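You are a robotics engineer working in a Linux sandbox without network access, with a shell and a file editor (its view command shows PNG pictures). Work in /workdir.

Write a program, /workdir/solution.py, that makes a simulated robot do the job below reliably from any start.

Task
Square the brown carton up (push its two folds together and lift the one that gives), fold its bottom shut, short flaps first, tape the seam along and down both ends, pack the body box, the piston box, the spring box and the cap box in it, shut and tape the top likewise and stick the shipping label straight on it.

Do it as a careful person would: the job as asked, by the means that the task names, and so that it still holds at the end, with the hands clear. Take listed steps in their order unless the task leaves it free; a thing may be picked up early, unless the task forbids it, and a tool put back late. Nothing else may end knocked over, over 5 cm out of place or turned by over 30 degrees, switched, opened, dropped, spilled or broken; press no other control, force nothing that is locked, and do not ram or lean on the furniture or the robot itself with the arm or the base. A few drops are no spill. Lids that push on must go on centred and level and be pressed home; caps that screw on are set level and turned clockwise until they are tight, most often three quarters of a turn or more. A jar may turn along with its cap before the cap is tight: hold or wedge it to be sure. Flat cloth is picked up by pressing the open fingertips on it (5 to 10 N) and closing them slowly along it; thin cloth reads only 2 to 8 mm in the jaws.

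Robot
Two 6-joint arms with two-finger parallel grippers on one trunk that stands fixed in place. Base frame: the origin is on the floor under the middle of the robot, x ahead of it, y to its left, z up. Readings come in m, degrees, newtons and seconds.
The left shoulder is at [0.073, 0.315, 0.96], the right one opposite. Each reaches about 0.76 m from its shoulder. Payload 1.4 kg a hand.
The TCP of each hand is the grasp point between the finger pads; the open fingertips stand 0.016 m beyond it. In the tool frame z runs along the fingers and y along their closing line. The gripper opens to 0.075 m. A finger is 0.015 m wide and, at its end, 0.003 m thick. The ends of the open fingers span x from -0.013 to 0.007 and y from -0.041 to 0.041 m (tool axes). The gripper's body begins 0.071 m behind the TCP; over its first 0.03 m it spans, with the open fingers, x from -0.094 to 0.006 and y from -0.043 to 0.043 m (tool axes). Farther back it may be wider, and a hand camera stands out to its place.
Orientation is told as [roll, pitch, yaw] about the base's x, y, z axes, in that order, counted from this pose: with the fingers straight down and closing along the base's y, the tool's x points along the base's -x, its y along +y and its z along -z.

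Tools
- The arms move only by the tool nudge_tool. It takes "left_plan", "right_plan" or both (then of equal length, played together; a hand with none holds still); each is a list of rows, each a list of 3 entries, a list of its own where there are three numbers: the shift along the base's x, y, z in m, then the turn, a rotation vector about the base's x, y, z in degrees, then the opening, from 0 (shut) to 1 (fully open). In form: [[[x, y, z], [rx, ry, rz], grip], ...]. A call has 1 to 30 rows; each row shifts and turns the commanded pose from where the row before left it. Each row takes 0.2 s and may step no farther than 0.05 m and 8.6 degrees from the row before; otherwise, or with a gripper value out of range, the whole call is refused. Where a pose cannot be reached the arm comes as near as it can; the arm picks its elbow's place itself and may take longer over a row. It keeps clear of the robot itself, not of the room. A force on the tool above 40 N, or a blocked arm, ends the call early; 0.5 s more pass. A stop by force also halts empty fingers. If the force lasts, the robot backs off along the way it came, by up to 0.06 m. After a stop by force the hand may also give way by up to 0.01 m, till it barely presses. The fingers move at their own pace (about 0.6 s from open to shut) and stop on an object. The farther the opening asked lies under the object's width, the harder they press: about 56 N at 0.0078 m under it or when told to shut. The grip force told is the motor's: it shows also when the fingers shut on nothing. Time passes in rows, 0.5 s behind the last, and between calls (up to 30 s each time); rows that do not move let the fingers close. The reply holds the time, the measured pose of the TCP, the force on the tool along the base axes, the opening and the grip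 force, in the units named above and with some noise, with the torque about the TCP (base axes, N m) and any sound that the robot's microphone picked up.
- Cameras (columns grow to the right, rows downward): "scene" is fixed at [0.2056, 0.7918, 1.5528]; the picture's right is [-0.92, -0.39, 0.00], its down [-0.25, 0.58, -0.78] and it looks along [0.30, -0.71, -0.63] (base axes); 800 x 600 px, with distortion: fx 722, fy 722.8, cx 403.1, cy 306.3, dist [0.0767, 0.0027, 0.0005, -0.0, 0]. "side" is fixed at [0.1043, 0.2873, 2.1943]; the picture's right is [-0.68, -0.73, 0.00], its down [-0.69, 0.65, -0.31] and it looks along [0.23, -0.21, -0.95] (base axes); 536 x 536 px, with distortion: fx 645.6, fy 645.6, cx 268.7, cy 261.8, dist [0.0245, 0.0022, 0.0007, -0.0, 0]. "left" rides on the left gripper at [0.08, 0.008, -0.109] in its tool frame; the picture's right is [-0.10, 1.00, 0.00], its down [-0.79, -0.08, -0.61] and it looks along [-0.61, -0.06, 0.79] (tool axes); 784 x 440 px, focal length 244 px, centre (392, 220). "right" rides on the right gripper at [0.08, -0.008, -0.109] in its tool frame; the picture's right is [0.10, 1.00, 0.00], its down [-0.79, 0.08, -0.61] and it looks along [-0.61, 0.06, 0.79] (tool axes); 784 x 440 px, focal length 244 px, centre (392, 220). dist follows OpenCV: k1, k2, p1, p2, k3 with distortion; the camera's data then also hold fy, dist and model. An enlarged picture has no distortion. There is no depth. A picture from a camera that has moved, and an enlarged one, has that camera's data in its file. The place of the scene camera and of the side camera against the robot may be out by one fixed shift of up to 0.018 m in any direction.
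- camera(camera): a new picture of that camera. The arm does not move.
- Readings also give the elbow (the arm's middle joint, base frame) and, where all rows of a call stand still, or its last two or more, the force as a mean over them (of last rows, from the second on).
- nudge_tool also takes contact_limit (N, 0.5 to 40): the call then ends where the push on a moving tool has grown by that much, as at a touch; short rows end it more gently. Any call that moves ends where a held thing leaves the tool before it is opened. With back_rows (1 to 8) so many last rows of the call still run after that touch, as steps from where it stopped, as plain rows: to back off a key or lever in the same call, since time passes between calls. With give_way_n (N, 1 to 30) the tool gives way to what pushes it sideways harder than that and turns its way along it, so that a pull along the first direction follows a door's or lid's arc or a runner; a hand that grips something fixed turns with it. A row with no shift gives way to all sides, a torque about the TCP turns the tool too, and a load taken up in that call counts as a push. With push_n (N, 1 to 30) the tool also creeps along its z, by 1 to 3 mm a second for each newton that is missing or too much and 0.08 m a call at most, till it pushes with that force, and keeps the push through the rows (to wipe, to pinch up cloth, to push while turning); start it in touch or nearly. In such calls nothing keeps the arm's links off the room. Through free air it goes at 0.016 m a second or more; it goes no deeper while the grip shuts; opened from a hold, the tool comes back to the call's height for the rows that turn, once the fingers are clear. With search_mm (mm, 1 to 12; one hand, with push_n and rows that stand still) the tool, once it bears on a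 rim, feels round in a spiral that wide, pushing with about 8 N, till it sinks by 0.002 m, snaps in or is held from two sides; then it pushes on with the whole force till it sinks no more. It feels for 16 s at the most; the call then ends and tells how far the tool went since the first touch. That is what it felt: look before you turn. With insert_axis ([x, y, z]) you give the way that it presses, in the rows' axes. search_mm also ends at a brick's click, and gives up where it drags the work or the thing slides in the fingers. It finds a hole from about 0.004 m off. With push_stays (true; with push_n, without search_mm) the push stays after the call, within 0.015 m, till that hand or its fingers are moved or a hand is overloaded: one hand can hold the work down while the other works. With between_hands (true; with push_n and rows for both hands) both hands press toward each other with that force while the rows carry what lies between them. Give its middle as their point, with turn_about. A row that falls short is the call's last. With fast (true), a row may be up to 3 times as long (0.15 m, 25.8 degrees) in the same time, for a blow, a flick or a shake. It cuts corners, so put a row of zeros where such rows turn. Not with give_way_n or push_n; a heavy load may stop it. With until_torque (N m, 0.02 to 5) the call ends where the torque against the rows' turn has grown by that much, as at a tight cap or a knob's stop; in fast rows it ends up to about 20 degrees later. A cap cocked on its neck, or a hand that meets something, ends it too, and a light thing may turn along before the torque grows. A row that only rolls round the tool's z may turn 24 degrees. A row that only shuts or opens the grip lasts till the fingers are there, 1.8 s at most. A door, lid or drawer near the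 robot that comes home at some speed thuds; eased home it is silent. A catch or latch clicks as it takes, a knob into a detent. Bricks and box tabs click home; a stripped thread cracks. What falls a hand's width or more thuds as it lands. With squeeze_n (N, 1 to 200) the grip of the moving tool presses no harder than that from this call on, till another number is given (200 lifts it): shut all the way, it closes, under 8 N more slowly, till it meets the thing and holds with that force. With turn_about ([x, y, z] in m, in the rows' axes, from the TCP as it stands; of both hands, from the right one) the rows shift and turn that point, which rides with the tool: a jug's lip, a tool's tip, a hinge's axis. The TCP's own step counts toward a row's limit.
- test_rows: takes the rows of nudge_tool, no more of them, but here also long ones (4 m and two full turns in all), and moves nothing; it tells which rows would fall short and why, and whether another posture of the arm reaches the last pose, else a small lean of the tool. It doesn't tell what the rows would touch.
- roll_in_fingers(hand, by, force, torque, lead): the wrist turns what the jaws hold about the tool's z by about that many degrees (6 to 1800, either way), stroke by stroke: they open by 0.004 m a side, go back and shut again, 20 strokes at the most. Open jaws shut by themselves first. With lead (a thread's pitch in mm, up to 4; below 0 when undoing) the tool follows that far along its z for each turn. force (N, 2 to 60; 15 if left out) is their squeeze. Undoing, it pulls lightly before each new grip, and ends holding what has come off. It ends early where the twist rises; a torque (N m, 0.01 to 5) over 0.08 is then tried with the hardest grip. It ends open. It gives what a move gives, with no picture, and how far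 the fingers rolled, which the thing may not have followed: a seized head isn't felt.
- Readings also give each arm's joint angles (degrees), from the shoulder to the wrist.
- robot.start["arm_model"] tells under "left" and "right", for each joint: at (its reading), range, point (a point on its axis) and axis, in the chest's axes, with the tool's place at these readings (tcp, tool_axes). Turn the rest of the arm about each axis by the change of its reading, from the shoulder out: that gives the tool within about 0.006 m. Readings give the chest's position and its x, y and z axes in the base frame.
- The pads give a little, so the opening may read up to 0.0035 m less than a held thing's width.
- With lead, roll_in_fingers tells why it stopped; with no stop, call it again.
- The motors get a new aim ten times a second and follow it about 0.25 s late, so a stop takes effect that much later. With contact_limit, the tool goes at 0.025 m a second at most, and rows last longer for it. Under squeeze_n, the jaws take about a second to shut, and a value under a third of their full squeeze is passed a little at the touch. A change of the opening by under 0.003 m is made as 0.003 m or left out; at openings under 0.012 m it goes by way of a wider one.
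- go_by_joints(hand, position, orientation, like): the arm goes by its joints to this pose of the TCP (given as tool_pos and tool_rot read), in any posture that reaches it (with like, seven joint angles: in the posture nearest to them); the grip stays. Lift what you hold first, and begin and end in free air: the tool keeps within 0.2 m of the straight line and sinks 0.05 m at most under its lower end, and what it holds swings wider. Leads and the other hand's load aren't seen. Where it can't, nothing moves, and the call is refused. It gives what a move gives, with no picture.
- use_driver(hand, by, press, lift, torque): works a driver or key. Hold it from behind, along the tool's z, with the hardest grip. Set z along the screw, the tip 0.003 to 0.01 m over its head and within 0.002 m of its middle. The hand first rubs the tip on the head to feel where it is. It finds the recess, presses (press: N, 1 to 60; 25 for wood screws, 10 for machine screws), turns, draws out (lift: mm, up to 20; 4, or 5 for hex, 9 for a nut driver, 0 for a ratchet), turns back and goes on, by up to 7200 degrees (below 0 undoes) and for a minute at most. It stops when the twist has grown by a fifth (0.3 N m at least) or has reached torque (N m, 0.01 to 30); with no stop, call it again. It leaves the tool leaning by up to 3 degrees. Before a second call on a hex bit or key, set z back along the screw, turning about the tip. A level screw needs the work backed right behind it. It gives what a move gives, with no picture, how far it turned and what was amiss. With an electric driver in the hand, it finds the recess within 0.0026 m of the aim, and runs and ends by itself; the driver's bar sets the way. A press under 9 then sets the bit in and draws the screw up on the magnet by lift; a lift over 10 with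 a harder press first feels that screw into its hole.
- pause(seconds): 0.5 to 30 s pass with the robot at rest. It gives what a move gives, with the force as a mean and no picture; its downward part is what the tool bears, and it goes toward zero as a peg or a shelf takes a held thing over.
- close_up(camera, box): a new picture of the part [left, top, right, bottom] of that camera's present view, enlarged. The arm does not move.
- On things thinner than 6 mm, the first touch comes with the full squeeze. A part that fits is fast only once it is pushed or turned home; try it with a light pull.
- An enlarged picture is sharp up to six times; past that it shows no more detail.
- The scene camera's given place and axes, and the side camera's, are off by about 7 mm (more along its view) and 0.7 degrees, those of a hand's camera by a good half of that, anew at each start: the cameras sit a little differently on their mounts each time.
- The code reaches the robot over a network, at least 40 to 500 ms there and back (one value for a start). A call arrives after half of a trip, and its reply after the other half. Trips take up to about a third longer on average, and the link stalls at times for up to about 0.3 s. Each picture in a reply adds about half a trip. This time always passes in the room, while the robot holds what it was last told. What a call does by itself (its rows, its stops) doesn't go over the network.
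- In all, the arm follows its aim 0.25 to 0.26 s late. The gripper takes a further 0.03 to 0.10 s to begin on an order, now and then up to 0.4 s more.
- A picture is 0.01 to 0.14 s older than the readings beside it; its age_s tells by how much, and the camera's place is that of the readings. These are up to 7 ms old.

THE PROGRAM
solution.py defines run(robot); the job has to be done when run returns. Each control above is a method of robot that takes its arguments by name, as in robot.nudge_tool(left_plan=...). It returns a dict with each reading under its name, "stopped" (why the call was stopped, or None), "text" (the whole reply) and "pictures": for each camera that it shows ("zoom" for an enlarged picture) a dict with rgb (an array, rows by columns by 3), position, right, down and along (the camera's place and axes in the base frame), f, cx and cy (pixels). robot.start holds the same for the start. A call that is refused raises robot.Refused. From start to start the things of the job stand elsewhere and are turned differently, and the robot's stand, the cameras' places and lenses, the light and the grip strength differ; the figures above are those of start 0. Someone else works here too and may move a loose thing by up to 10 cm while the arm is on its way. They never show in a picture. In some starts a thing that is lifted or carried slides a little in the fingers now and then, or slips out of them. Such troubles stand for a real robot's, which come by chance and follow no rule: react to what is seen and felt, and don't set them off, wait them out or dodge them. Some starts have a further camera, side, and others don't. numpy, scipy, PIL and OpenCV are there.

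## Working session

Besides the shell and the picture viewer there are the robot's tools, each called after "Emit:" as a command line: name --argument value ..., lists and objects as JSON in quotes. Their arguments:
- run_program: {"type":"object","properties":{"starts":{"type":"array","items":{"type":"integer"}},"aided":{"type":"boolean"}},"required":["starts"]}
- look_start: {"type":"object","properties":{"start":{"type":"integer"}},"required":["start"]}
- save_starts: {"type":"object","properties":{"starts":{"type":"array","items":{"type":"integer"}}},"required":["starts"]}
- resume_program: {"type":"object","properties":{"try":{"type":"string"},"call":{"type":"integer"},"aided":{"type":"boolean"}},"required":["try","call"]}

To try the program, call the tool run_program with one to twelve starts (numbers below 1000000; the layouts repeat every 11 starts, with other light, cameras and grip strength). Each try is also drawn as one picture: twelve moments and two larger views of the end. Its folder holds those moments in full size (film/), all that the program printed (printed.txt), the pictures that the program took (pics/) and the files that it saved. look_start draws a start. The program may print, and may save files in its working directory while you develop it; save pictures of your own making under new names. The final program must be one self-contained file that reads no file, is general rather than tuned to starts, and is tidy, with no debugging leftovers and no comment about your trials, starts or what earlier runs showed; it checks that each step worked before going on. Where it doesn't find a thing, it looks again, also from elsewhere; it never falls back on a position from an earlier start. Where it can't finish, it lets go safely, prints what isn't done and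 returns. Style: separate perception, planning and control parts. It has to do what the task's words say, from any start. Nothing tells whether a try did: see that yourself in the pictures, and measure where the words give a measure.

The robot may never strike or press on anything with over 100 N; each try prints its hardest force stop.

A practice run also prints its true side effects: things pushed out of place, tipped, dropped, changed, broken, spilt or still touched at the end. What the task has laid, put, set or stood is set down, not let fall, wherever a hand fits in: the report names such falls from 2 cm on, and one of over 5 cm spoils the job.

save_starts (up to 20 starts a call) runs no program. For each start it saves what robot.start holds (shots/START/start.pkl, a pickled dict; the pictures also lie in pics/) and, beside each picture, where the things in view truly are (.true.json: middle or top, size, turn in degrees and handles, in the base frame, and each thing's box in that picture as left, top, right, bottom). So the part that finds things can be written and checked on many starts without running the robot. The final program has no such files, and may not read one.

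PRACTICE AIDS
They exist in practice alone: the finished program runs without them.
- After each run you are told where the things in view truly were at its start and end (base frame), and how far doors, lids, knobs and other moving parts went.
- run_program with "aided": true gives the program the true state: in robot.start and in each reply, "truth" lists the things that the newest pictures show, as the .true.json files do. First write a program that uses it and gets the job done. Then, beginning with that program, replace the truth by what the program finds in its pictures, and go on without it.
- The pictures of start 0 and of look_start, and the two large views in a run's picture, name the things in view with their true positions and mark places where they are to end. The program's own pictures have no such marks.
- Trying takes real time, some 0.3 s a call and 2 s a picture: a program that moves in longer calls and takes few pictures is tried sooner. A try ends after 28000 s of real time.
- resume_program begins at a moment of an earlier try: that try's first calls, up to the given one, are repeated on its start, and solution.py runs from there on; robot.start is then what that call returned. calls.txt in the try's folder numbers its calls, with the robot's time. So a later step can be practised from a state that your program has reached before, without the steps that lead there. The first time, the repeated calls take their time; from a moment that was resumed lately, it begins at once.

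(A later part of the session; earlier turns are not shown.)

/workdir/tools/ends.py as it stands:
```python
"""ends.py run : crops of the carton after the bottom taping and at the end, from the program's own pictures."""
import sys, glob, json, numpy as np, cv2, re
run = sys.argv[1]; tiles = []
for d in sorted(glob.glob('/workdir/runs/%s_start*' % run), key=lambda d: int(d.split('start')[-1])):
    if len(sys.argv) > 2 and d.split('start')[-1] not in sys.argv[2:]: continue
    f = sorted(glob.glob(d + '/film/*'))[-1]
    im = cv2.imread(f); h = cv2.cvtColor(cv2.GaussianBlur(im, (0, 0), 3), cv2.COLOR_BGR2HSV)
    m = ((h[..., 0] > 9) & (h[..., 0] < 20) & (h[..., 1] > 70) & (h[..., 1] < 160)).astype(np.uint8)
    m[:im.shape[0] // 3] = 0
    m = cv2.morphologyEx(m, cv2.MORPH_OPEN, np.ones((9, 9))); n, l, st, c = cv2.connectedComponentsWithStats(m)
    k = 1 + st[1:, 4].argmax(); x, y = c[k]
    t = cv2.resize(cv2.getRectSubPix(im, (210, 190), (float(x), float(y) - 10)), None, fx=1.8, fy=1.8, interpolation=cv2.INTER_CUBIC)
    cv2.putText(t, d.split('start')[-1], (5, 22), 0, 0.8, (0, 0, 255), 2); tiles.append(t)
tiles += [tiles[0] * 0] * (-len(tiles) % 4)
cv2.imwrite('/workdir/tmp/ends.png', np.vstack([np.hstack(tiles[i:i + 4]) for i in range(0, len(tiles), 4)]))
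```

Emit:
run_program --starts '[90,91,92,93,94,95,96,97,98,99,100,101]'

```text
start 90: the program ran to its end; ended at 1594 s after 935 calls; force stops 0; side effects: none; picture: runs/083_start90/film.png
truly, at the start (base frame, m): brown carton middle [0.398, 0.115, 0.742], turned -84.0 degrees; body box middle [0.329, 0.384, 0.762], turned -89.0 degrees; brown carton inside top [0.356, 0.111, 0.818], turned -84.0 degrees; piston box middle [0.328, 0.296, 0.762], turned -94.0 degrees; spring box middle [0.451, 0.382, 0.762], turned -92.0 degrees; cap box middle [0.45, 0.294, 0.762], turned -88.0 degrees; shipping label middle [0.331, -0.387, 0.815], turned -80.0 degrees; brown carton back bottom flap middle [0.328, -0.043, 0.751], turned to 0.0 degrees (shut 90.0, open 0.0); brown carton back wall middle [0.414, -0.034, 0.751], turned to 178.0 degrees (shut 90.0, open 0.0); brown carton front bottom flap middle [0.312, 0.106, 0.742], turned to 0.0 degrees (shut 90.0, open 0.0); grey goods tray middle [0.39, 0.339, 0.745], turned -91.0 degrees; brown carton left bottom flap middle [0.313, 0.137, 0.748], turned to 0.0 degrees (shut 90.0, open 0.0); brown carton left wall middle [0.395, 0.145, 0.748], turned to 2.0 degrees (shut 90.0, open 0.0); brown carton back top flap middle [0.499, -0.024, 0.751], turned to 0.0 degrees (shut 90.0, open 0.0); red tape gun middle [0.423, -0.217, 0.769], turned 1.0 degrees; brown carton left top flap middle [0.477, 0.154, 0.748], turned to 0.0 degrees (shut 90.0, open 0.0)
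truly, at the end (base frame, m): brown carton middle [0.475, -0.064, 0.79], turned -164.0 degrees; shipping label middle [0.459, -0.027, 0.84], turned -74.0 degrees; label feeder middle [0.357, -0.382, 0.777], turned -80.0 degrees; grey goods tray middle [0.39, 0.339, 0.745], turned -91.0 degrees; red tape gun middle [0.424, -0.217, 0.769], turned 1.0 degrees; brown carton back wall middle [0.431, 0.083, 0.79], turned to 90.3 degrees (shut 90.0, open 0.0); brown carton back top flap middle [0.442, 0.047, 0.838], turned to 89.9 degrees (shut 90.0, open 0.0); blue t-shirt middle [0.602, -0.469, 0.78], its own corners (two of the hem, then the upper outer ends) [[0.647, -0.528, 0.745], [0.598, -0.492, 0.745], [0.609, -0.37, 0.745], [0.685, -0.507, 0.745]], the middle of its top edge [0.595, -0.444, 0.801], 17% lying open; brown carton right top flap middle [0.387, -0.01, 0.834], turned to 89.7 degrees (shut 90.0, open 0.0); brown carton front top flap middle [0.464, -0.027, 0.838], turned to 90.1 degrees (shut 90.0, open 0.0); shirt basket middle [0.6, -0.465, 0.765], turned -90.0 degrees; brown carton right wall middle [0.351, -0.02, 0.79], turned to 89.7 degrees (shut 90.0, open 0.0); brown carton left top flap middle [0.519, 0.029, 0.834], turned to 89.7 degrees (shut 90.0, open 0.0); orange t-shirt middle [0.601, 0.591, 0.78], its own corners (two of the hem, then the upper outer ends) [[0.646, 0.532, 0.745], [0.598, 0.568, 0.745], [0.608, 0.69, 0.745], [0.685, 0.553, 0.745]], the middle of its top edge [0.595, 0.616, 0.801], 17% lying open
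truly, parts that move: brown carton back bottom flap turns from 90 (shut) to 0 (open) degrees: 0 at the start, -8 to 90.3 on the way, 90 at the end; brown carton back wall turns from 90 (shut) to 0 (open) degrees: 178 at the start, 45 to 178 on the way, 90.3 at the end; brown carton front bottom flap turns from 90 (shut) to 0 (open) degrees: 0 at the start, -2.3 to 90.3 on the way, 90 at the end; brown carton left bottom flap turns from 90 (shut) to 0 (open) degrees: 0 at the start, 0 to 143.8 on the way, 89.7 at the end; brown carton left wall turns from 90 (shut) to 0 (open) degrees: 2 at the start, 2 to 124 on the way, 89.7 at the end; brown carton back top flap turns from 90 (shut) to 0 (open) degrees: 0 at the start, -0.6 to 90.3 on the way, 89.9 at the end; brown carton left top flap turns from 90 (shut) to 0 (open) degrees: 0 at the start, -5.1 to 133.1 on the way, 89.7 at the end; brown carton front top flap turns from 90 (shut) to 0 (open) degrees: 0 at the start, -0.8 to 90.3 on the way, 90.1 at the end
The carton is packed, taped and labelled.

start 91: the program ran to its end; ended at 1338 s after 942 calls; force stops 0; side effects: none; picture: runs/083_start91/film.png
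truly, at the start (base frame, m): brown carton middle [0.42, 0.167, 0.742], turned -78.0 degrees; body box middle [0.387, 0.437, 0.762], turned -88.0 degrees; brown carton inside top [0.379, 0.158, 0.818], turned -78.0 degrees; piston box middle [0.387, 0.349, 0.762], turned -93.0 degrees; spring box middle [0.509, 0.437, 0.762], turned -91.0 degrees; cap box middle [0.509, 0.349, 0.762], turned -87.0 degrees; shipping label middle [0.422, -0.337, 0.815], turned -97.0 degrees; brown carton back bottom flap middle [0.367, 0.002, 0.751], turned to 0.0 degrees (shut 90.0, open 0.0); grey goods tray middle [0.448, 0.393, 0.745], turned -90.0 degrees; brown carton front bottom flap middle [0.336, 0.149, 0.742], turned to 0.0 degrees (shut 90.0, open 0.0); brown carton left bottom flap middle [0.333, 0.179, 0.748], turned to 0.0 degrees (shut 90.0, open 0.0); brown carton left wall middle [0.414, 0.196, 0.748], turned to 2.0 degrees (shut 90.0, open 0.0); brown carton back wall middle [0.451, 0.02, 0.751], turned to 178.0 degrees (shut 90.0, open 0.0); brown carton left top flap middle [0.494, 0.213, 0.748], turned to 0.0 degrees (shut 90.0, open 0.0); brown carton front top flap middle [0.504, 0.185, 0.742], turned to 0.0 degrees (shut 90.0, open 0.0); red tape gun middle [0.461, -0.164, 0.769], turned -3.0 degrees
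truly, at the end (base frame, m): brown carton middle [0.519, -0.05, 0.79], turned 179.0 degrees; shipping label middle [0.527, 0.056, 0.84], turned -92.0 degrees; label feeder middle [0.447, -0.34, 0.777], turned -97.0 degrees; grey goods tray middle [0.448, 0.393, 0.745], turned -90.0 degrees; red tape gun middle [0.458, -0.168, 0.769], turned -3.0 degrees; brown carton right top flap middle [0.452, 0.028, 0.834], turned to 89.7 degrees (shut 90.0, open 0.0); brown carton back top flap middle [0.521, 0.065, 0.838], turned to 90.0 degrees (shut 90.0, open 0.0); brown carton back wall middle [0.522, 0.104, 0.79], turned to 90.3 degrees (shut 90.0, open 0.0); brown carton right wall middle [0.414, 0.029, 0.79], turned to 89.7 degrees (shut 90.0, open 0.0); blue t-shirt middle [0.652, -0.419, 0.78], its own corners (two of the hem, then the upper outer ends) [[0.696, -0.478, 0.745], [0.648, -0.442, 0.745], [0.659, -0.32, 0.745], [0.735, -0.458, 0.745]], the middle of its top edge [0.645, -0.394, 0.801], 17% lying open
truly, parts that move: brown carton back bottom flap turns from 90 (shut) to 0 (open) degrees: 0 at the start, -8.2 to 90.3 on the way, 89.9 at the end; brown carton front bottom flap turns from 90 (shut) to 0 (open) degrees: 0 at the start, -2.4 to 90.3 on the way, 89.9 at the end; brown carton left bottom flap turns from 90 (shut) to 0 (open) degrees: 0 at the start, 0 to 144 on the way, 89.7 at the end; brown carton left wall turns from 90 (shut) to 0 (open) degrees: 2 at the start, 2 to 135 on the way, 89.8 at the end; brown carton back wall turns from 90 (shut) to 0 (open) degrees: 178 at the start, 45 to 178 on the way, 90.3 at the end; brown carton left top flap turns from 90 (shut) to 0 (open) degrees: 0 at the start, -5 to 133.1 on the way, 89.7 at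 the end; brown carton front top flap turns from 90 (shut) to 0 (open) degrees: 0 at the start, -0.5 to 90.3 on the way, 90 at the end; brown carton right bottom flap turns from 90 (shut) to 0 (open) degrees: -0 at the start, -0 to 144.5 on the way, 89.7 at the end
Trying again: the spring box has been moved
The carton is packed, taped and labelled.

start 92: the program ran to its end; ended at 1772 s after 1022 calls; force stops 0; side effects: none; picture: runs/083_start92/film.png
truly, at the start (base frame, m): brown carton middle [0.458, 0.032, 0.742], turned 19.0 degrees; body box middle [0.388, 0.326, 0.762], turned -83.0 degrees; brown carton inside top [0.471, -0.008, 0.819], turned 19.0 degrees; piston box middle [0.396, 0.239, 0.762], turned -88.0 degrees; spring box middle [0.51, 0.336, 0.762], turned -86.0 degrees; cap box middle [0.517, 0.249, 0.762], turned -82.0 degrees; shipping label middle [0.424, -0.428, 0.815], turned -103.0 degrees; grey goods tray middle [0.453, 0.288, 0.745], turned -85.0 degrees; brown carton left wall middle [0.429, 0.022, 0.749], turned to 2.0 degrees (shut 90.0, open 0.0); brown carton left top flap middle [0.402, 0.1, 0.749], turned to 0.0 degrees (shut 90.0, open 0.0); brown carton left bottom flap middle [0.456, -0.056, 0.748], turned to 0.0 degrees (shut 90.0, open 0.0); brown carton front top flap middle [0.429, 0.114, 0.743], turned to 0.0 degrees (shut 90.0, open 0.0); brown carton front bottom flap middle [0.486, -0.05, 0.742], turned to 0.3 degrees (shut 90.0, open 0.0); brown carton back top flap middle [0.571, 0.162, 0.752], turned to -0.4 degrees (shut 90.0, open 0.0); red tape gun middle [0.472, -0.261, 0.769], turned 6.0 degrees; brown carton right top flap middle [0.601, 0.168, 0.745], turned to -0.0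 degrees (shut 90.0, open 0.0)
truly, at the end (base frame, m): brown carton middle [0.526, -0.089, 0.79], turned 174.0 degrees; shipping label middle [0.544, 0.017, 0.84], turned -97.0 degrees; label feeder middle [0.449, -0.433, 0.777], turned -103.0 degrees; grey goods tray middle [0.453, 0.287, 0.745], turned -85.0 degrees; red tape gun middle [0.47, -0.263, 0.769], turned 6.0 degrees; brown carton front top flap middle [0.53, -0.051, 0.838], turned to 90.1 degrees (shut 90.0, open 0.0); brown carton right top flap middle [0.466, -0.005, 0.834], turned to 89.7 degrees (shut 90.0, open 0.0); brown carton right wall middle [0.428, -0.001, 0.79], turned to 90.0 degrees (shut 90.0, open 0.0)
truly, parts that move: brown carton left wall turns from 90 (shut) to 0 (open) degrees: 2 at the start, 2 to 135 on the way, 90 at the end; brown carton left top flap turns from 90 (shut) to 0 (open) degrees: 0 at the start, -4.9 to 131.3 on the way, 89.7 at the end; brown carton left bottom flap turns from 90 (shut) to 0 (open) degrees: 0 at the start, 0 to 144.2 on the way, 89.7 at the end; brown carton front top flap turns from 90 (shut) to 0 (open) degrees: 0 at the start, -1.4 to 90.3 on the way, 90.1 at the end; brown carton front bottom flap turns from 90 (shut) to 0 (open) degrees: 0.3 at the start, -2.3 to 90.3 on the way, 89.9 at the end; brown carton back top flap turns from 90 (shut) to 0 (open) degrees: -0.4 at the start, -1.8 to 90.3 on the way, 90 at the end; brown carton right top flap turns from 90 (shut) to 0 (open) degrees: -0 at the start, -0 to 133.1 on the way, 89.7 at the end; brown carton back wall turns from 90 (shut) to 0 (open) degrees: 178 at the start, 45 to 178 on the way, 90 at the end
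Trying again: an arm was stopped (stopped in row 5 (left hand): the held thing left the tool; the commanded pose is now the measured one)
Trying again: the box has slid in the fingers
The carton is packed, taped and labelled.

start 93: the program ran to its end; ended at 1617 s after 951 calls; force stops 0; side effects: none; picture: runs/083_start93/film.png
truly, at the start (base frame, m): brown carton middle [0.545, 0.173, 0.742], turned -88.0 degrees; body box middle [0.437, 0.437, 0.762], turned -88.0 degrees; brown carton inside top [0.503, 0.172, 0.818], turned -88.0 degrees; piston box middle [0.437, 0.349, 0.762], turned -93.0 degrees; spring box middle [0.559, 0.437, 0.762], turned -91.0 degrees; cap box middle [0.559, 0.349, 0.762], turned -87.0 degrees; shipping label middle [0.433, -0.351, 0.815], turned -106.0 degrees; brown carton back bottom flap middle [0.464, 0.021, 0.751], turned to 0.0 degrees (shut 90.0, open 0.0); brown carton right bottom flap middle [0.468, -0.009, 0.744], turned to -0.0 degrees (shut 90.0, open 0.0); brown carton front bottom flap middle [0.459, 0.171, 0.742], turned to 0.0 degrees (shut 90.0, open 0.0); brown carton back wall middle [0.55, 0.024, 0.751], turned to 178.0 degrees (shut 90.0, open 0.0); brown carton left bottom flap middle [0.462, 0.201, 0.748], turned to 0.0 degrees (shut 90.0, open 0.0); red tape gun middle [0.538, -0.175, 0.769], turned -2.0 degrees; brown carton left wall middle [0.544, 0.203, 0.748], turned to 2.0 degrees (shut 90.0, open 0.0); grey goods tray middle [0.498, 0.393, 0.745], turned -90.0 degrees; brown carton back top flap middle [0.636, 0.026, 0.751], turned to 0.0 degrees (shut 90.0, open 0.0)
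truly, at the end (base frame, m): brown carton middle [0.548, 0.097, 0.79], turned 3.0 degrees; shipping label middle [0.552, 0.052, 0.84], turned -86.0 degrees; label feeder middle [0.458, -0.358, 0.777], turned -106.0 degrees; grey goods tray middle [0.498, 0.393, 0.745], turned -90.0 degrees; red tape gun middle [0.536, -0.178, 0.769], turned -1.0 degrees; brown carton front top flap middle [0.55, 0.059, 0.838], turned to 90.1 degrees (shut 90.0, open 0.0); brown carton left top flap middle [0.484, 0.016, 0.834], turned to 89.8 degrees (shut 90.0, open 0.0); brown carton left wall middle [0.446, 0.014, 0.79], turned to 89.9 degrees (shut 90.0, open 0.0)
truly, parts that move: brown carton back bottom flap turns from 90 (shut) to 0 (open) degrees: 0 at the start, -7.6 to 90.3 on the way, 89.9 at the end; brown carton right bottom flap turns from 90 (shut) to 0 (open) degrees: -0 at the start, -0 to 145.6 on the way, 89.7 at the end; brown carton front bottom flap turns from 90 (shut) to 0 (open) degrees: 0 at the start, -2.2 to 90.3 on the way, 89.9 at the end; brown carton back wall turns from 90 (shut) to 0 (open) degrees: 178 at the start, 45 to 178 on the way, 90.1 at the end; brown carton left bottom flap turns from 90 (shut) to 0 (open) degrees: 0 at the start, 0 to 144 on the way, 89.7 at the end; brown carton left wall turns from 90 (shut) to 0 (open) degrees: 2 at the start, 2 to 135 on the way, 89.9 at the end; brown carton back top flap turns from 90 (shut) to 0 (open) degrees: 0 at the start, -2.9 to 90.3 on the way, 89.7 at the end; brown carton left top flap turns from 90 (shut) to 0 (open) degrees: 0 at the start, -5.1 to 133.1 on the way, 89.8 at the end
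The carton is packed, taped and labelled.

start 94: the program ran to its end; ended at 1458 s after 933 calls; force stops 0; side effects: none; picture: runs/083_start94/film.png
truly, at the start (base frame, m): body box middle [0.337, 0.437, 0.762], turned -88.0 degrees; brown carton inside top [0.361, 0.165, 0.818], turned -90.0 degrees; piston box middle [0.337, 0.349, 0.762], turned -93.0 degrees; spring box middle [0.459, 0.437, 0.762], turned -91.0 degrees; cap box middle [0.459, 0.349, 0.762], turned -87.0 degrees; shipping label middle [0.377, -0.33, 0.815], turned -90.0 degrees; brown carton back bottom flap middle [0.317, 0.015, 0.751], turned to 0.0 degrees (shut 90.0, open 0.0); brown carton right bottom flap middle [0.321, -0.015, 0.744], turned to -0.0 degrees (shut 90.0, open 0.0); brown carton back wall middle [0.403, 0.015, 0.751], turned to 178.0 degrees (shut 90.0, open 0.0); brown carton right wall middle [0.403, -0.015, 0.744], turned to 2.0 degrees (shut 90.0, open 0.0); brown carton front bottom flap middle [0.317, 0.165, 0.742], turned to 0.0 degrees (shut 90.0, open 0.0); brown carton left bottom flap middle [0.321, 0.195, 0.748], turned to 0.0 degrees (shut 90.0, open 0.0); brown carton left wall middle [0.403, 0.195, 0.748], turned to 2.0 degrees (shut 90.0, open 0.0); brown carton back top flap middle [0.49, 0.015, 0.751], turned to 0.0 degrees (shut 90.0, open 0.0); brown carton right top flap middle [0.486, -0.015, 0.744], turned to -0.0 degrees (shut 90.0, open 0.0); grey goods tray middle [0.398, 0.393, 0.745], turned -90.0 degrees
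truly, at the end (base frame, m): brown carton middle [0.49, 0.076, 0.79], turned -5.0 degrees; shipping label middle [0.485, 0.03, 0.84], turned -94.0 degrees; label feeder middle [0.403, -0.33, 0.777], turned -90.0 degrees; grey goods tray middle [0.398, 0.393, 0.745], turned -90.0 degrees; red tape gun middle [0.44, -0.184, 0.769], turned 0.0 degrees; blue t-shirt middle [0.602, -0.419, 0.78], its own corners (two of the hem, then the upper outer ends) [[0.646, -0.478, 0.745], [0.598, -0.442, 0.745], [0.609, -0.32, 0.745], [0.685, -0.458, 0.745]], the middle of its top edge [0.595, -0.394, 0.801], 17% lying open; brown carton back wall middle [0.478, -0.077, 0.79], turned to 90.1 degrees (shut 90.0, open 0.0); brown carton front top flap middle [0.487, 0.038, 0.838], turned to 90.2 degrees (shut 90.0, open 0.0); brown carton left top flap middle [0.415, 0.005, 0.834], turned to 89.9 degrees (shut 90.0, open 0.0); shirt basket middle [0.6, -0.415, 0.765], turned -90.0 degrees; brown carton back top flap middle [0.481, -0.039, 0.838], turned to 89.8 degrees (shut 90.0, open 0.0); brown carton left wall middle [0.377, 0.008, 0.79], turned to 89.9 degrees (shut 90.0, open 0.0)
truly, parts that move: brown carton back bottom flap turns from 90 (shut) to 0 (open) degrees: 0 at the start, -6.5 to 90.3 on the way, 90 at the end; brown carton right bottom flap turns from 90 (shut) to 0 (open) degrees: -0 at the start, -0 to 143 on the way, 89.7 at the end; brown carton back wall turns from 90 (shut) to 0 (open) degrees: 178 at the start, 45 to 178 on the way, 90.1 at the end; brown carton right wall turns from 90 (shut) to 0 (open) degrees: 2 at the start, 2 to 135 on the way, 89.9 at the end; brown carton front bottom flap turns from 90 (shut) to 0 (open) degrees: 0 at the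 start, -2.4 to 90.3 on the way, 90 at the end; brown carton left bottom flap turns from 90 (shut) to 0 (open) degrees: 0 at the start, 0 to 141 on the way, 89.7 at the end; brown carton left wall turns from 90 (shut) to 0 (open) degrees: 2 at the start, 2 to 125.1 on the way, 89.9 at the end; brown carton back top flap turns from 90 (shut) to 0 (open) degrees: 0 at the start, -2.8 to 90.3 on the way, 89.8 at the end
The carton is packed, taped and labelled.

start 95: the program ran to its end; ended at 1558 s after 906 calls; force stops 0; side effects: none; picture: runs/083_start95/film.png
truly, at the start (base frame, m): brown carton middle [0.422, 0.056, 0.742], turned -72.0 degrees; body box middle [0.387, 0.341, 0.762], turned -89.0 degrees; brown carton inside top [0.382, 0.043, 0.818], turned -72.0 degrees; piston box middle [0.386, 0.253, 0.762], turned -94.0 degrees; spring box middle [0.509, 0.339, 0.762], turned -92.0 degrees; cap box middle [0.507, 0.251, 0.762], turned -88.0 degrees; shipping label middle [0.429, -0.471, 0.815], turned -83.0 degrees; label feeder middle [0.454, -0.468, 0.777], turned -83.0 degrees; red tape gun middle [0.457, -0.293, 0.769], turned -1.0 degrees; brown carton right bottom flap middle [0.4, -0.14, 0.744], turned to -0.0 degrees (shut 90.0, open 0.0); brown carton back bottom flap middle [0.387, -0.113, 0.751], turned to 0.0 degrees (shut 90.0, open 0.0); grey goods tray middle [0.447, 0.296, 0.745], turned -91.0 degrees; blue t-shirt middle [0.652, -0.519, 0.78], its own corners (two of the hem, then the upper outer ends) [[0.696, -0.578, 0.745], [0.648, -0.542, 0.745], [0.659, -0.42, 0.745], [0.735, -0.558, 0.745]], the middle of its top edge [0.645, -0.494, 0.801], 17% lying open; orange t-shirt middle [0.652, 0.541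, 0.78], its own corners (two of the hem, then the upper outer ends) [[0.696, 0.482, 0.745], [0.648, 0.518, 0.745], [0.659, 0.64, 0.745], [0.735, 0.502, 0.745]], the middle of its top edge [0.645, 0.566, 0.801], 17% lying open; brown carton back wall middle [0.469, -0.086, 0.751], turned to 178.0 degrees (shut 90.0, open 0.0); shirt basket middle [0.65, 0.545, 0.765], turned -90.0 degrees
truly, at the end (base frame, m): brown carton middle [0.53, -0.076, 0.79], turned -167.0 degrees; shipping label middle [0.519, -0.035, 0.84], turned -77.0 degrees; label feeder middle [0.454, -0.467, 0.777], turned -83.0 degrees; grey goods tray middle [0.447, 0.296, 0.745], turned -91.0 degrees; red tape gun middle [0.454, -0.293, 0.769], turned -1.0 degrees; brown carton right top flap middle [0.445, -0.017, 0.834], turned to 89.8 degrees (shut 90.0, open 0.0); brown carton back wall middle [0.494, 0.073, 0.79], turned to 90.3 degrees (shut 90.0, open 0.0); brown carton right wall middle [0.408, -0.026, 0.79], turned to 89.7 degrees (shut 90.0, open 0.0); brown carton back top flap middle [0.503, 0.036, 0.838], turned to 89.8 degrees (shut 90.0, open 0.0); brown carton front top flap middle [0.521, -0.039, 0.838], turned to 90.1 degrees (shut 90.0, open 0.0)
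truly, parts that move: brown carton right bottom flap turns from 90 (shut) to 0 (open) degrees: -0 at the start, -0 to 141.9 on the way, 89.7 at the end; brown carton back bottom flap turns from 90 (shut) to 0 (open) degrees: 0 at the start, -6.9 to 90.3 on the way, 89.9 at the end; brown carton back wall turns from 90 (shut) to 0 (open) degrees: 178 at the start, 47.3 to 178 on the way, 90.3 at the end; brown carton left wall turns from 90 (shut) to 0 (open) degrees: 2 at the start, 2 to 132.7 on the way, 89.7 at the end; brown carton left bottom flap turns from 90 (shut) to 0 (open) degrees: 0 at the start, 0 to 142.2 on the way, 89.7 at the end; brown carton left top flap turns from 90 (shut) to 0 (open) degrees: 0 at the start, -5.3 to 133.1 on the way, 89.8 at the end; brown carton front top flap turns from 90 (shut) to 0 (open) degrees: 0 at the start, -1 to 90.3 on the way, 90.1 at the end; brown carton back top flap turns from 90 (shut) to 0 (open) degrees: 0 at the start, 0 to 90.3 on the way, 89.8 at the end
The carton is packed, taped and labelled.

start 96: the program ran to its end; ended at 1466 s after 975 calls; force stops 0; side effects: none; picture: runs/083_start96/film.png
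truly, at the start (base frame, m): brown carton middle [0.455, 0.102, 0.742], turned -72.0 degrees; body box middle [0.437, 0.387, 0.762], turned -88.0 degrees; brown carton inside top [0.415, 0.089, 0.818], turned -72.0 degrees; piston box middle [0.437, 0.299, 0.762], turned -93.0 degrees; spring box middle [0.559, 0.387, 0.762], turned -91.0 degrees; cap box middle [0.559, 0.299, 0.762], turned -87.0 degrees; shipping label middle [0.435, -0.424, 0.815], turned -98.0 degrees; brown carton back bottom flap middle [0.418, -0.067, 0.751], turned to 0.0 degrees (shut 90.0, open 0.0); brown carton front bottom flap middle [0.373, 0.076, 0.742], turned to 0.0 degrees (shut 90.0, open 0.0); brown carton left bottom flap middle [0.368, 0.106, 0.748], turned to 0.0 degrees (shut 90.0, open 0.0); grey goods tray middle [0.498, 0.343, 0.745], turned -90.0 degrees; brown carton back wall middle [0.501, -0.041, 0.751], turned to 178.0 degrees (shut 90.0, open 0.0); brown carton left wall middle [0.446, 0.13, 0.748], turned to 2.0 degrees (shut 90.0, open 0.0); brown carton left top flap middle [0.525, 0.155, 0.748], turned to 0.0 degrees (shut 90.0, open 0.0); brown carton front top flap middle [0.538, 0.128, 0.742], turned to 0.0 degrees (shut 90.0, open 0.0); brown carton back top flap middle [0.583, -0.015, 0.751], turned to 0.0 degrees (shut 90.0, open 0.0)
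truly, at the end (base frame, m): brown carton middle [0.564, 0.117, 0.79], turned 3.0 degrees; shipping label middle [0.571, 0.074, 0.84], turned -87.0 degrees; label feeder middle [0.46, -0.428, 0.777], turned -98.0 degrees; grey goods tray middle [0.498, 0.343, 0.745], turned -90.0 degrees; red tape gun middle [0.522, -0.217, 0.769], turned 10.0 degrees; brown carton left top flap middle [0.499, 0.036, 0.834], turned to 89.9 degrees (shut 90.0, open 0.0); brown carton front top flap middle [0.566, 0.079, 0.838], turned to 90.2 degrees (shut 90.0, open 0.0); brown carton left wall middle [0.461, 0.035, 0.79], turned to 90.2 degrees (shut 90.0, open 0.0)
truly, parts that move: brown carton back bottom flap turns from 90 (shut) to 0 (open) degrees: 0 at the start, -6.4 to 90.3 on the way, 90 at the end; brown carton front bottom flap turns from 90 (shut) to 0 (open) degrees: 0 at the start, -2.3 to 90.3 on the way, 90 at the end; brown carton left bottom flap turns from 90 (shut) to 0 (open) degrees: 0 at the start, 0 to 141.7 on the way, 89.7 at the end; brown carton back wall turns from 90 (shut) to 0 (open) degrees: 178 at the start, 45 to 178 on the way, 89.8 at the end; brown carton left wall turns from 90 (shut) to 0 (open) degrees: 2 at the start, 2 to 135 on the way, 90.2 at the end; brown carton left top flap turns from 90 (shut) to 0 (open) degrees: 0 at the start, -5.1 to 133.1 on the way, 89.9 at the end; brown carton front top flap turns from 90 (shut) to 0 (open) degrees: 0 at the start, -1.7 to 90.3 on the way, 90.2 at the end; brown carton back top flap turns from 90 (shut) to 0 (open) degrees: 0 at the start, -3.4 to 90.3 on the way, 89.7 at the end
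Trying again: the body box has been moved
The carton is packed, taped and labelled.

start 97: the program ran to its end; ended at 1586 s after 945 calls; force stops 0; side effects: none; picture: runs/083_start97/film.png
truly, at the start (base frame, m): brown carton middle [0.478, 0.003, 0.742], turned -99.0 degrees; body box middle [0.437, 0.287, 0.762], turned -88.0 degrees; brown carton inside top [0.436, 0.01, 0.818], turned -99.0 degrees; piston box middle [0.437, 0.199, 0.762], turned -93.0 degrees; spring box middle [0.559, 0.287, 0.762], turned -91.0 degrees; cap box middle [0.559, 0.199, 0.762], turned -87.0 degrees; shipping label middle [0.425, -0.48, 0.815], turned -107.0 degrees; grey goods tray middle [0.498, 0.243, 0.745], turned -90.0 degrees; brown carton back bottom flap middle [0.37, -0.132, 0.751], turned to 0.0 degrees (shut 90.0, open 0.0); brown carton left bottom flap middle [0.401, 0.046, 0.748], turned to 0.0 degrees (shut 90.0, open 0.0); brown carton front bottom flap middle [0.392, 0.016, 0.742], turned to 0.0 degrees (shut 90.0, open 0.0); brown carton left wall middle [0.482, 0.033, 0.748], turned to 2.0 degrees (shut 90.0, open 0.0); brown carton back wall middle [0.455, -0.145, 0.751], turned to 178.0 degrees (shut 90.0, open 0.0); brown carton left top flap middle [0.564, 0.021, 0.748], turned to 0.0 degrees (shut 90.0, open 0.0); brown carton back top flap middle [0.54, -0.158, 0.751], turned to 0.0 degrees (shut 90.0, open 0.0); brown carton front top flap middle [0.563, -0.01, 0.742], turned to 0.0 degrees (shut 90.0, open 0.0)
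truly, at the end (base frame, m): brown carton middle [0.556, 0.083, 0.79], turned -3.0 degrees; shipping label middle [0.55, 0.036, 0.84], turned -93.0 degrees; label feeder middle [0.45, -0.487, 0.777], turned -107.0 degrees; grey goods tray middle [0.498, 0.243, 0.745], turned -90.0 degrees; red tape gun middle [0.572, -0.307, 0.769], turned -3.0 degrees; brown carton left top flap middle [0.483, 0.01, 0.834], turned to 89.8 degrees (shut 90.0, open 0.0); brown carton left wall middle [0.445, 0.012, 0.79], turned to 90.3 degrees (shut 90.0, open 0.0); brown carton back wall middle [0.547, -0.07, 0.79], turned to 89.7 degrees (shut 90.0, open 0.0); brown carton front top flap middle [0.554, 0.045, 0.838], turned to 90.1 degrees (shut 90.0, open 0.0)
truly, parts that move: brown carton back bottom flap turns from 90 (shut) to 0 (open) degrees: 0 at the start, -6.2 to 90.3 on the way, 89.9 at the end; brown carton left bottom flap turns from 90 (shut) to 0 (open) degrees: 0 at the start, 0 to 140.5 on the way, 89.7 at the end; brown carton front bottom flap turns from 90 (shut) to 0 (open) degrees: 0 at the start, -2.4 to 90.3 on the way, 89.9 at the end; brown carton left wall turns from 90 (shut) to 0 (open) degrees: 2 at the start, 2 to 134.9 on the way, 90.3 at the end; brown carton back wall turns from 90 (shut) to 0 (open) degrees: 178 at the start, 45.1 to 178 on the way, 89.7 at the end; brown carton left top flap turns from 90 (shut) to 0 (open) degrees: 0 at the start, -4.9 to 133.2 on the way, 89.8 at the end; brown carton back top flap turns from 90 (shut) to 0 (open) degrees: 0 at the start, -1.7 to 90.3 on the way, 89.7 at the end; brown carton front top flap turns from 90 (shut) to 0 (open) degrees: 0 at the start, -0.9 to 90.3 on the way, 90.1 at the end
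The carton is packed, taped and labelled.

start 98: the program ran to its end; ended at 1940 s after 1043 calls; force stops 0; side effects: none; picture: runs/083_start98/film.png
truly, at the start (base frame, m): brown carton middle [0.505, 0.207, 0.742], turned -66.0 degrees; body box middle [0.44, 0.49, 0.762], turned -88.0 degrees; brown carton inside top [0.466, 0.19, 0.818], turned -66.0 degrees; piston box middle [0.439, 0.402, 0.762], turned -93.0 degrees; spring box middle [0.562, 0.489, 0.762], turned -91.0 degrees; cap box middle [0.561, 0.401, 0.762], turned -87.0 degrees; shipping label middle [0.437, -0.316, 0.815], turned -106.0 degrees; grey goods tray middle [0.5, 0.445, 0.745], turned -90.0 degrees; brown carton back bottom flap middle [0.486, 0.035, 0.751], turned to 0.0 degrees (shut 90.0, open 0.0); brown carton front bottom flap middle [0.426, 0.172, 0.742], turned to 0.0 degrees (shut 90.0, open 0.0); brown carton left bottom flap middle [0.417, 0.201, 0.748], turned to 0.0 degrees (shut 90.0, open 0.0); brown carton right bottom flap middle [0.501, 0.009, 0.744], turned to -0.0 degrees (shut 90.0, open 0.0); brown carton left wall middle [0.493, 0.234, 0.748], turned to 2.0 degrees (shut 90.0, open 0.0); brown carton back wall middle [0.565, 0.069, 0.751], turned to 178.0 degrees (shut 90.0, open 0.0); brown carton left top flap middle [0.568, 0.267, 0.748], turned to 0.0 degrees (shut 90.0, open 0.0); red tape gun middle [0.576, -0.1, 0.769], turned 0.0 degrees
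truly, at the end (base frame, m): brown carton middle [0.57, 0.02, 0.79], turned -171.0 degrees; shipping label middle [0.547, 0.127, 0.84], turned -82.0 degrees; label feeder middle [0.462, -0.323, 0.777], turned -106.0 degrees; grey goods tray middle [0.501, 0.445, 0.745], turned -90.0 degrees; brown carton right top flap middle [0.49, 0.085, 0.834], turned to 89.7 degrees (shut 90.0, open 0.0); brown carton back top flap middle [0.551, 0.134, 0.838], turned to 90.0 degrees (shut 90.0, open 0.0); brown carton back wall middle [0.545, 0.171, 0.79], turned to 90.2 degrees (shut 90.0, open 0.0); brown carton right wall middle [0.452, 0.079, 0.79], turned to 89.8 degrees (shut 90.0, open 0.0); brown carton back bottom flap middle [0.551, 0.134, 0.742], turned to 89.9 degrees (shut 90.0, open 0.0); brown carton front top flap middle [0.564, 0.057, 0.838], turned to 90.0 degrees (shut 90.0, open 0.0)
truly, parts that move: brown carton back bottom flap turns from 90 (shut) to 0 (open) degrees: 0 at the start, -5.2 to 90.3 on the way, 89.9 at the end; brown carton front bottom flap turns from 90 (shut) to 0 (open) degrees: 0 at the start, -2.4 to 90.3 on the way, 90 at the end; brown carton left bottom flap turns from 90 (shut) to 0 (open) degrees: 0 at the start, 0 to 136.4 on the way, 89.7 at the end; brown carton right bottom flap turns from 90 (shut) to 0 (open) degrees: -0 at the start, -0 to 137 on the way, 89.7 at the end; brown carton left wall turns from 90 (shut) to 0 (open) degrees: 2 at the start, 2 to 135 on the way, 89.8 at the end; brown carton back wall turns from 90 (shut) to 0 (open) degrees: 178 at the start, 45 to 178 on the way, 90.2 at the end; brown carton left top flap turns from 90 (shut) to 0 (open) degrees: 0 at the start, -5.2 to 133.1 on the way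, 89.7 at the end; brown carton front top flap turns from 90 (shut) to 0 (open) degrees: 0 at the start, -1.7 to 90.3 on the way, 90 at the end
Trying again: the fingers slip off the flap
Trying again: the spring box has been moved
The carton is packed, taped and labelled.

start 99: the program ran to its end; ended at 1427 s after 986 calls; force stops 0; side effects: none; picture: runs/083_start99/film.png
truly, at the start (base frame, m): brown carton middle [0.534, 0.087, 0.742], turned -106.0 degrees; body box middle [0.487, 0.387, 0.762], turned -88.0 degrees; brown carton inside top [0.494, 0.098, 0.818], turned -106.0 degrees; piston box middle [0.487, 0.299, 0.762], turned -93.0 degrees; spring box middle [0.609, 0.387, 0.762], turned -91.0 degrees; cap box middle [0.609, 0.299, 0.762], turned -87.0 degrees; shipping label middle [0.503, -0.382, 0.815], turned -115.0 degrees; brown carton back bottom flap middle [0.41, -0.034, 0.751], turned to 0.0 degrees (shut 90.0, open 0.0); brown carton right bottom flap middle [0.406, -0.064, 0.744], turned to -0.0 degrees (shut 90.0, open 0.0); brown carton back wall middle [0.494, -0.057, 0.751], turned to 178.0 degrees (shut 90.0, open 0.0); brown carton front bottom flap middle [0.451, 0.11, 0.742], turned to 0.0 degrees (shut 90.0, open 0.0); brown carton left bottom flap middle [0.463, 0.138, 0.748], turned to 0.0 degrees (shut 90.0, open 0.0); brown carton back top flap middle [0.577, -0.081, 0.751], turned to 0.0 degrees (shut 90.0, open 0.0); brown carton left wall middle [0.542, 0.116, 0.748], turned to 2.0 degrees (shut 90.0, open 0.0); brown carton front top flap middle [0.617, 0.063, 0.742], turned to 0.0 degrees (shut 90.0, open 0.0); brown carton left top flap middle [0.622, 0.093, 0.748], turned to 0.0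 degrees (shut 90.0, open 0.0)
truly, at the end (base frame, m): brown carton middle [0.572, 0.112, 0.79], turned -2.0 degrees; shipping label middle [0.569, 0.067, 0.84], turned -92.0 degrees; label feeder middle [0.526, -0.393, 0.777], turned -115.0 degrees; grey goods tray middle [0.548, 0.343, 0.745], turned -90.0 degrees; brown carton left top flap middle [0.502, 0.038, 0.834], turned to 89.8 degrees (shut 90.0, open 0.0); brown carton left wall middle [0.463, 0.038, 0.79], turned to 89.6 degrees (shut 90.0, open 0.0); brown carton front top flap middle [0.571, 0.074, 0.838], turned to 90.2 degrees (shut 90.0, open 0.0); red tape gun middle [0.606, -0.221, 0.769], turned -1.0 degrees
truly, parts that move: brown carton back bottom flap turns from 90 (shut) to 0 (open) degrees: 0 at the start, -5.5 to 90.3 on the way, 89.9 at the end; brown carton right bottom flap turns from 90 (shut) to 0 (open) degrees: -0 at the start, -0 to 139.4 on the way, 89.7 at the end; brown carton back wall turns from 90 (shut) to 0 (open) degrees: 178 at the start, 45.6 to 178 on the way, 90.4 at the end; brown carton front bottom flap turns from 90 (shut) to 0 (open) degrees: 0 at the start, -2.5 to 90.3 on the way, 89.9 at the end; brown carton left bottom flap turns from 90 (shut) to 0 (open) degrees: 0 at the start, 0 to 144.1 on the way, 89.7 at the end; brown carton back top flap turns from 90 (shut) to 0 (open) degrees: 0 at the start, -1.2 to 90.3 on the way, 89.8 at the end; brown carton left wall turns from 90 (shut) to 0 (open) degrees: 2 at the start, 2 to 134.4 on the way, 89.6 at the end; brown carton front top flap turns from 90 (shut) to 0 (open) degrees: 0 at the start, -0.9 to 90.3 on the way, 90.2 at the end
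Trying again: the fingers slip off the flap
The carton is packed, taped and labelled.

start 100: the program ran to its end; ended at 1761 s after 942 calls; force stops 0; side effects: none; picture: runs/083_start100/film.png
truly, at the start (base frame, m): brown carton middle [0.421, 0.009, 0.742], turned -69.0 degrees; body box middle [0.393, 0.293, 0.762], turned -88.0 degrees; brown carton inside top [0.382, -0.007, 0.818], turned -69.0 degrees; piston box middle [0.393, 0.205, 0.762], turned -93.0 degrees; spring box middle [0.515, 0.292, 0.762], turned -91.0 degrees; cap box middle [0.515, 0.204, 0.762], turned -87.0 degrees; shipping label middle [0.381, -0.491, 0.815], turned -101.0 degrees; label feeder middle [0.406, -0.496, 0.777], turned -101.0 degrees; red tape gun middle [0.481, -0.298, 0.769], turned -2.0 degrees; brown carton right bottom flap middle [0.41, -0.189, 0.744], turned to -0.0 degrees (shut 90.0, open 0.0); brown carton back bottom flap middle [0.396, -0.163, 0.751], turned to 0.0 degrees (shut 90.0, open 0.0); orange t-shirt middle [0.652, 0.491, 0.78], its own corners (two of the hem, then the upper outer ends) [[0.696, 0.432, 0.745], [0.648, 0.468, 0.745], [0.658, 0.59, 0.745], [0.735, 0.453, 0.745]], the middle of its top edge [0.645, 0.516, 0.801], 17% lying open; grey goods tray middle [0.454, 0.248, 0.745], turned -90.0 degrees; shirt basket middle [0.65, 0.495, 0.765], turned -90.0 degrees; brown carton back wall middle [0.476, -0.131, 0.751], turned to 178.0 degrees (shut 90.0, open 0.0); blue t-shirt middle [0.652, -0.569, 0.78], its own corners (two of the hem, then the upper outer ends) [[0.697, -0.628, 0.745], [0.648, -0.592, 0.745], [0.659, -0.47, 0.745], [0.735, -0.607, 0.745]], the middle of its top edge [0.645, -0.544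, 0.801], 17% lying open
truly, at the end (base frame, m): brown carton middle [0.534, -0.079, 0.79], turned -167.0 degrees; shipping label middle [0.523, -0.04, 0.84], turned -79.0 degrees; label feeder middle [0.406, -0.496, 0.777], turned -101.0 degrees; red tape gun middle [0.476, -0.3, 0.769], turned -3.0 degrees; grey goods tray middle [0.454, 0.248, 0.745], turned -90.0 degrees; brown carton right top flap middle [0.45, -0.019, 0.834], turned to 89.7 degrees (shut 90.0, open 0.0); brown carton back wall middle [0.5, 0.071, 0.79], turned to 90.4 degrees (shut 90.0, open 0.0); brown carton right wall middle [0.413, -0.028, 0.79], turned to 89.6 degrees (shut 90.0, open 0.0); brown carton back top flap middle [0.508, 0.033, 0.839], turned to 89.6 degrees (shut 90.0, open 0.0); brown carton front top flap middle [0.526, -0.042, 0.838], turned to 90.0 degrees (shut 90.0, open 0.0); orange t-shirt middle [0.652, 0.491, 0.78], its own corners (two of the hem, then the upper outer ends) [[0.696, 0.432, 0.745], [0.648, 0.468, 0.745], [0.658, 0.59, 0.745], [0.735, 0.453, 0.745]], the middle of its top edge [0.645, 0.516, 0.801], 17% lying open
truly, parts that move: brown carton right bottom flap turns from 90 (shut) to 0 (open) degrees: -0 at the start, -0 to 139.7 on the way, 89.7 at the end; brown carton back bottom flap turns from 90 (shut) to 0 (open) degrees: 0 at the start, -9.7 to 90.3 on the way, 89.9 at the end; brown carton back wall turns from 90 (shut) to 0 (open) degrees: 178 at the start, 45 to 178 on the way, 90.4 at the end; brown carton left wall turns from 90 (shut) to 0 (open) degrees: 2 at the start, 2 to 135 on the way, 89.6 at the end; brown carton left top flap turns from 90 (shut) to 0 (open) degrees: 0 at the start, -5.1 to 133.1 on the way, 89.7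 at the end; brown carton left bottom flap turns from 90 (shut) to 0 (open) degrees: 0 at the start, 0 to 142.6 on the way, 89.7 at the end; brown carton front bottom flap turns from 90 (shut) to 0 (open) degrees: 0 at the start, -2.1 to 90.3 on the way, 89.9 at the end; brown carton front top flap turns from 90 (shut) to 0 (open) degrees: 0 at the start, -1.8 to 90.3 on the way, 90 at the end
The carton is packed, taped and labelled.

start 101: the program ran to its end; ended at 816 s after 516 calls; force stops 0; side effects: none; picture: runs/083_start101/film.png
truly, at the start (base frame, m): brown carton middle [0.398, 0.115, 0.742], turned -84.0 degrees; body box middle [0.33, 0.384, 0.762], turned -89.0 degrees; brown carton inside top [0.356, 0.111, 0.818], turned -84.0 degrees; piston box middle [0.328, 0.296, 0.762], turned -94.0 degrees; spring box middle [0.452, 0.381, 0.762], turned -92.0 degrees; cap box middle [0.45, 0.293, 0.762], turned -88.0 degrees; shipping label middle [0.331, -0.387, 0.815], turned -80.0 degrees; label feeder middle [0.357, -0.383, 0.777], turned -80.0 degrees; red tape gun middle [0.423, -0.217, 0.769], turned 1.0 degrees; blue t-shirt middle [0.602, -0.469, 0.78], its own corners (two of the hem, then the upper outer ends) [[0.646, -0.528, 0.745], [0.598, -0.492, 0.745], [0.609, -0.37, 0.745], [0.685, -0.508, 0.745]], the middle of its top edge [0.595, -0.444, 0.801], 17% lying open; brown carton right bottom flap middle [0.335, -0.072, 0.744], turned to -0.0 degrees (shut 90.0, open 0.0); shirt basket middle [0.6, -0.465, 0.765], turned -90.0 degrees; grey goods tray middle [0.39, 0.339, 0.745], turned -91.0 degrees; brown carton back bottom flap middle [0.328, -0.043, 0.751], turned to 0.0 degrees (shut 90.0, open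 0.0); brown carton right wall middle [0.417, -0.064, 0.744], turned to 2.0 degrees (shut 90.0, open 0.0); brown carton back wall middle [0.414, -0.034, 0.751], turned to 178.0 degrees (shut 90.0, open 0.0)
truly, at the end (base frame, m): brown carton middle [0.434, -0.089, 0.864], turned -10.0 degrees; body box middle [0.33, 0.384, 0.762], turned -89.0 degrees; brown carton inside top [0.448, -0.014, 0.906], turned -10.0 degrees; piston box middle [0.328, 0.296, 0.762], turned -94.0 degrees; spring box middle [0.452, 0.381, 0.762], turned -92.0 degrees; cap box middle [0.45, 0.293, 0.762], turned -88.0 degrees; shipping label middle [0.331, -0.387, 0.815], turned -80.0 degrees; label feeder middle [0.357, -0.383, 0.777], turned -80.0 degrees; grey goods tray middle [0.39, 0.339, 0.745], turned -91.0 degrees; brown carton front bottom flap middle [0.439, -0.059, 0.935], turned to 53.1 degrees (shut 90.0, open 0.0); brown carton back bottom flap middle [0.462, 0.03, 0.935], turned to 53.1 degrees (shut 90.0, open 0.0); brown carton back wall middle [0.468, 0.06, 0.864], turned to 92.5 degrees (shut 90.0, open 0.0); brown carton left bottom flap middle [0.383, -0.003, 0.909], turned to 88.8 degrees (shut 90.0, open 0.0); brown carton left wall middle [0.346, 0.005, 0.864], turned to 87.5 degrees (shut 90.0, open 0.0); brown carton front top flap middle [0.434, -0.089, 0.778], turned to 1.1 degrees (shut 90.0, open 0.0); blue t-shirt middle [0.602, -0.469, 0.78], its own corners (two of the hem, then the upper outer ends) [[0.646, -0.528, 0.745], [0.598, -0.492, 0.745], [0.609, -0.37, 0.745], [0.685, -0.508, 0.745]], the middle of its top edge [0.595, -0.444, 0.801], 17% lying open
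truly, parts that move: brown carton right bottom flap turns from 90 (shut) to 0 (open) degrees: -0 at the start, -0 to 145.1 on the way, 88.8 at the end; brown carton back bottom flap turns from 90 (shut) to 0 (open) degrees: 0 at the start, -8.1 to 90.3 on the way, 53.1 at the end; brown carton right wall turns from 90 (shut) to 0 (open) degrees: 2 at the start, 2 to 135 on the way, 87.4 at the end; brown carton back wall turns from 90 (shut) to 0 (open) degrees: 178 at the start, 45 to 178 on the way, 92.5 at the end; brown carton left bottom flap turns from 90 (shut) to 0 (open) degrees: 0 at the start, 0 to 141.4 on the way, 88.8 at the end; brown carton left wall turns from 90 (shut) to 0 (open) degrees: 2 at the start, 2 to 122.6 on the way, 87.5 at the end; brown carton front bottom flap turns from 90 (shut) to 0 (open) degrees: 0 at the start, -2.3 to 90.3 on the way, 53.1 at the end; brown carton left top flap turns from 90 (shut) to 0 (open) degrees: 0 at the start, 0 to 0 on the way, -0 at the end
Trying again: an arm was stopped (stopped in row 6 (right hand): the held thing left the tool; the commanded pose is now the measured one)
Trying again: an arm was stopped on its way (stopped in row 5 (right hand): the held thing left the tool; the commanded pose is now the measured one)
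Trying again: the gun is not to be seen
Trying again: there is no free way for the arms
Cannot go on: the gun is not to be seen
Not done: shutting and taping the bottom; turning the carton over; packing the boxes; shutting and taping the top; sticking the label on; putting the tape gun back; taking the hands away
```

```bash
cd /workdir && python3 tools/ends.py 083; ls runs/083_start101/film
```

```text
00_0s.png
01_86s.png
02_199s.png
03_306s.png
04_426s.png
05_534s.png
06_592s.png
07_682s.png
08_710s.png
09_742s.png
10_794s.png
11_816s.png
```

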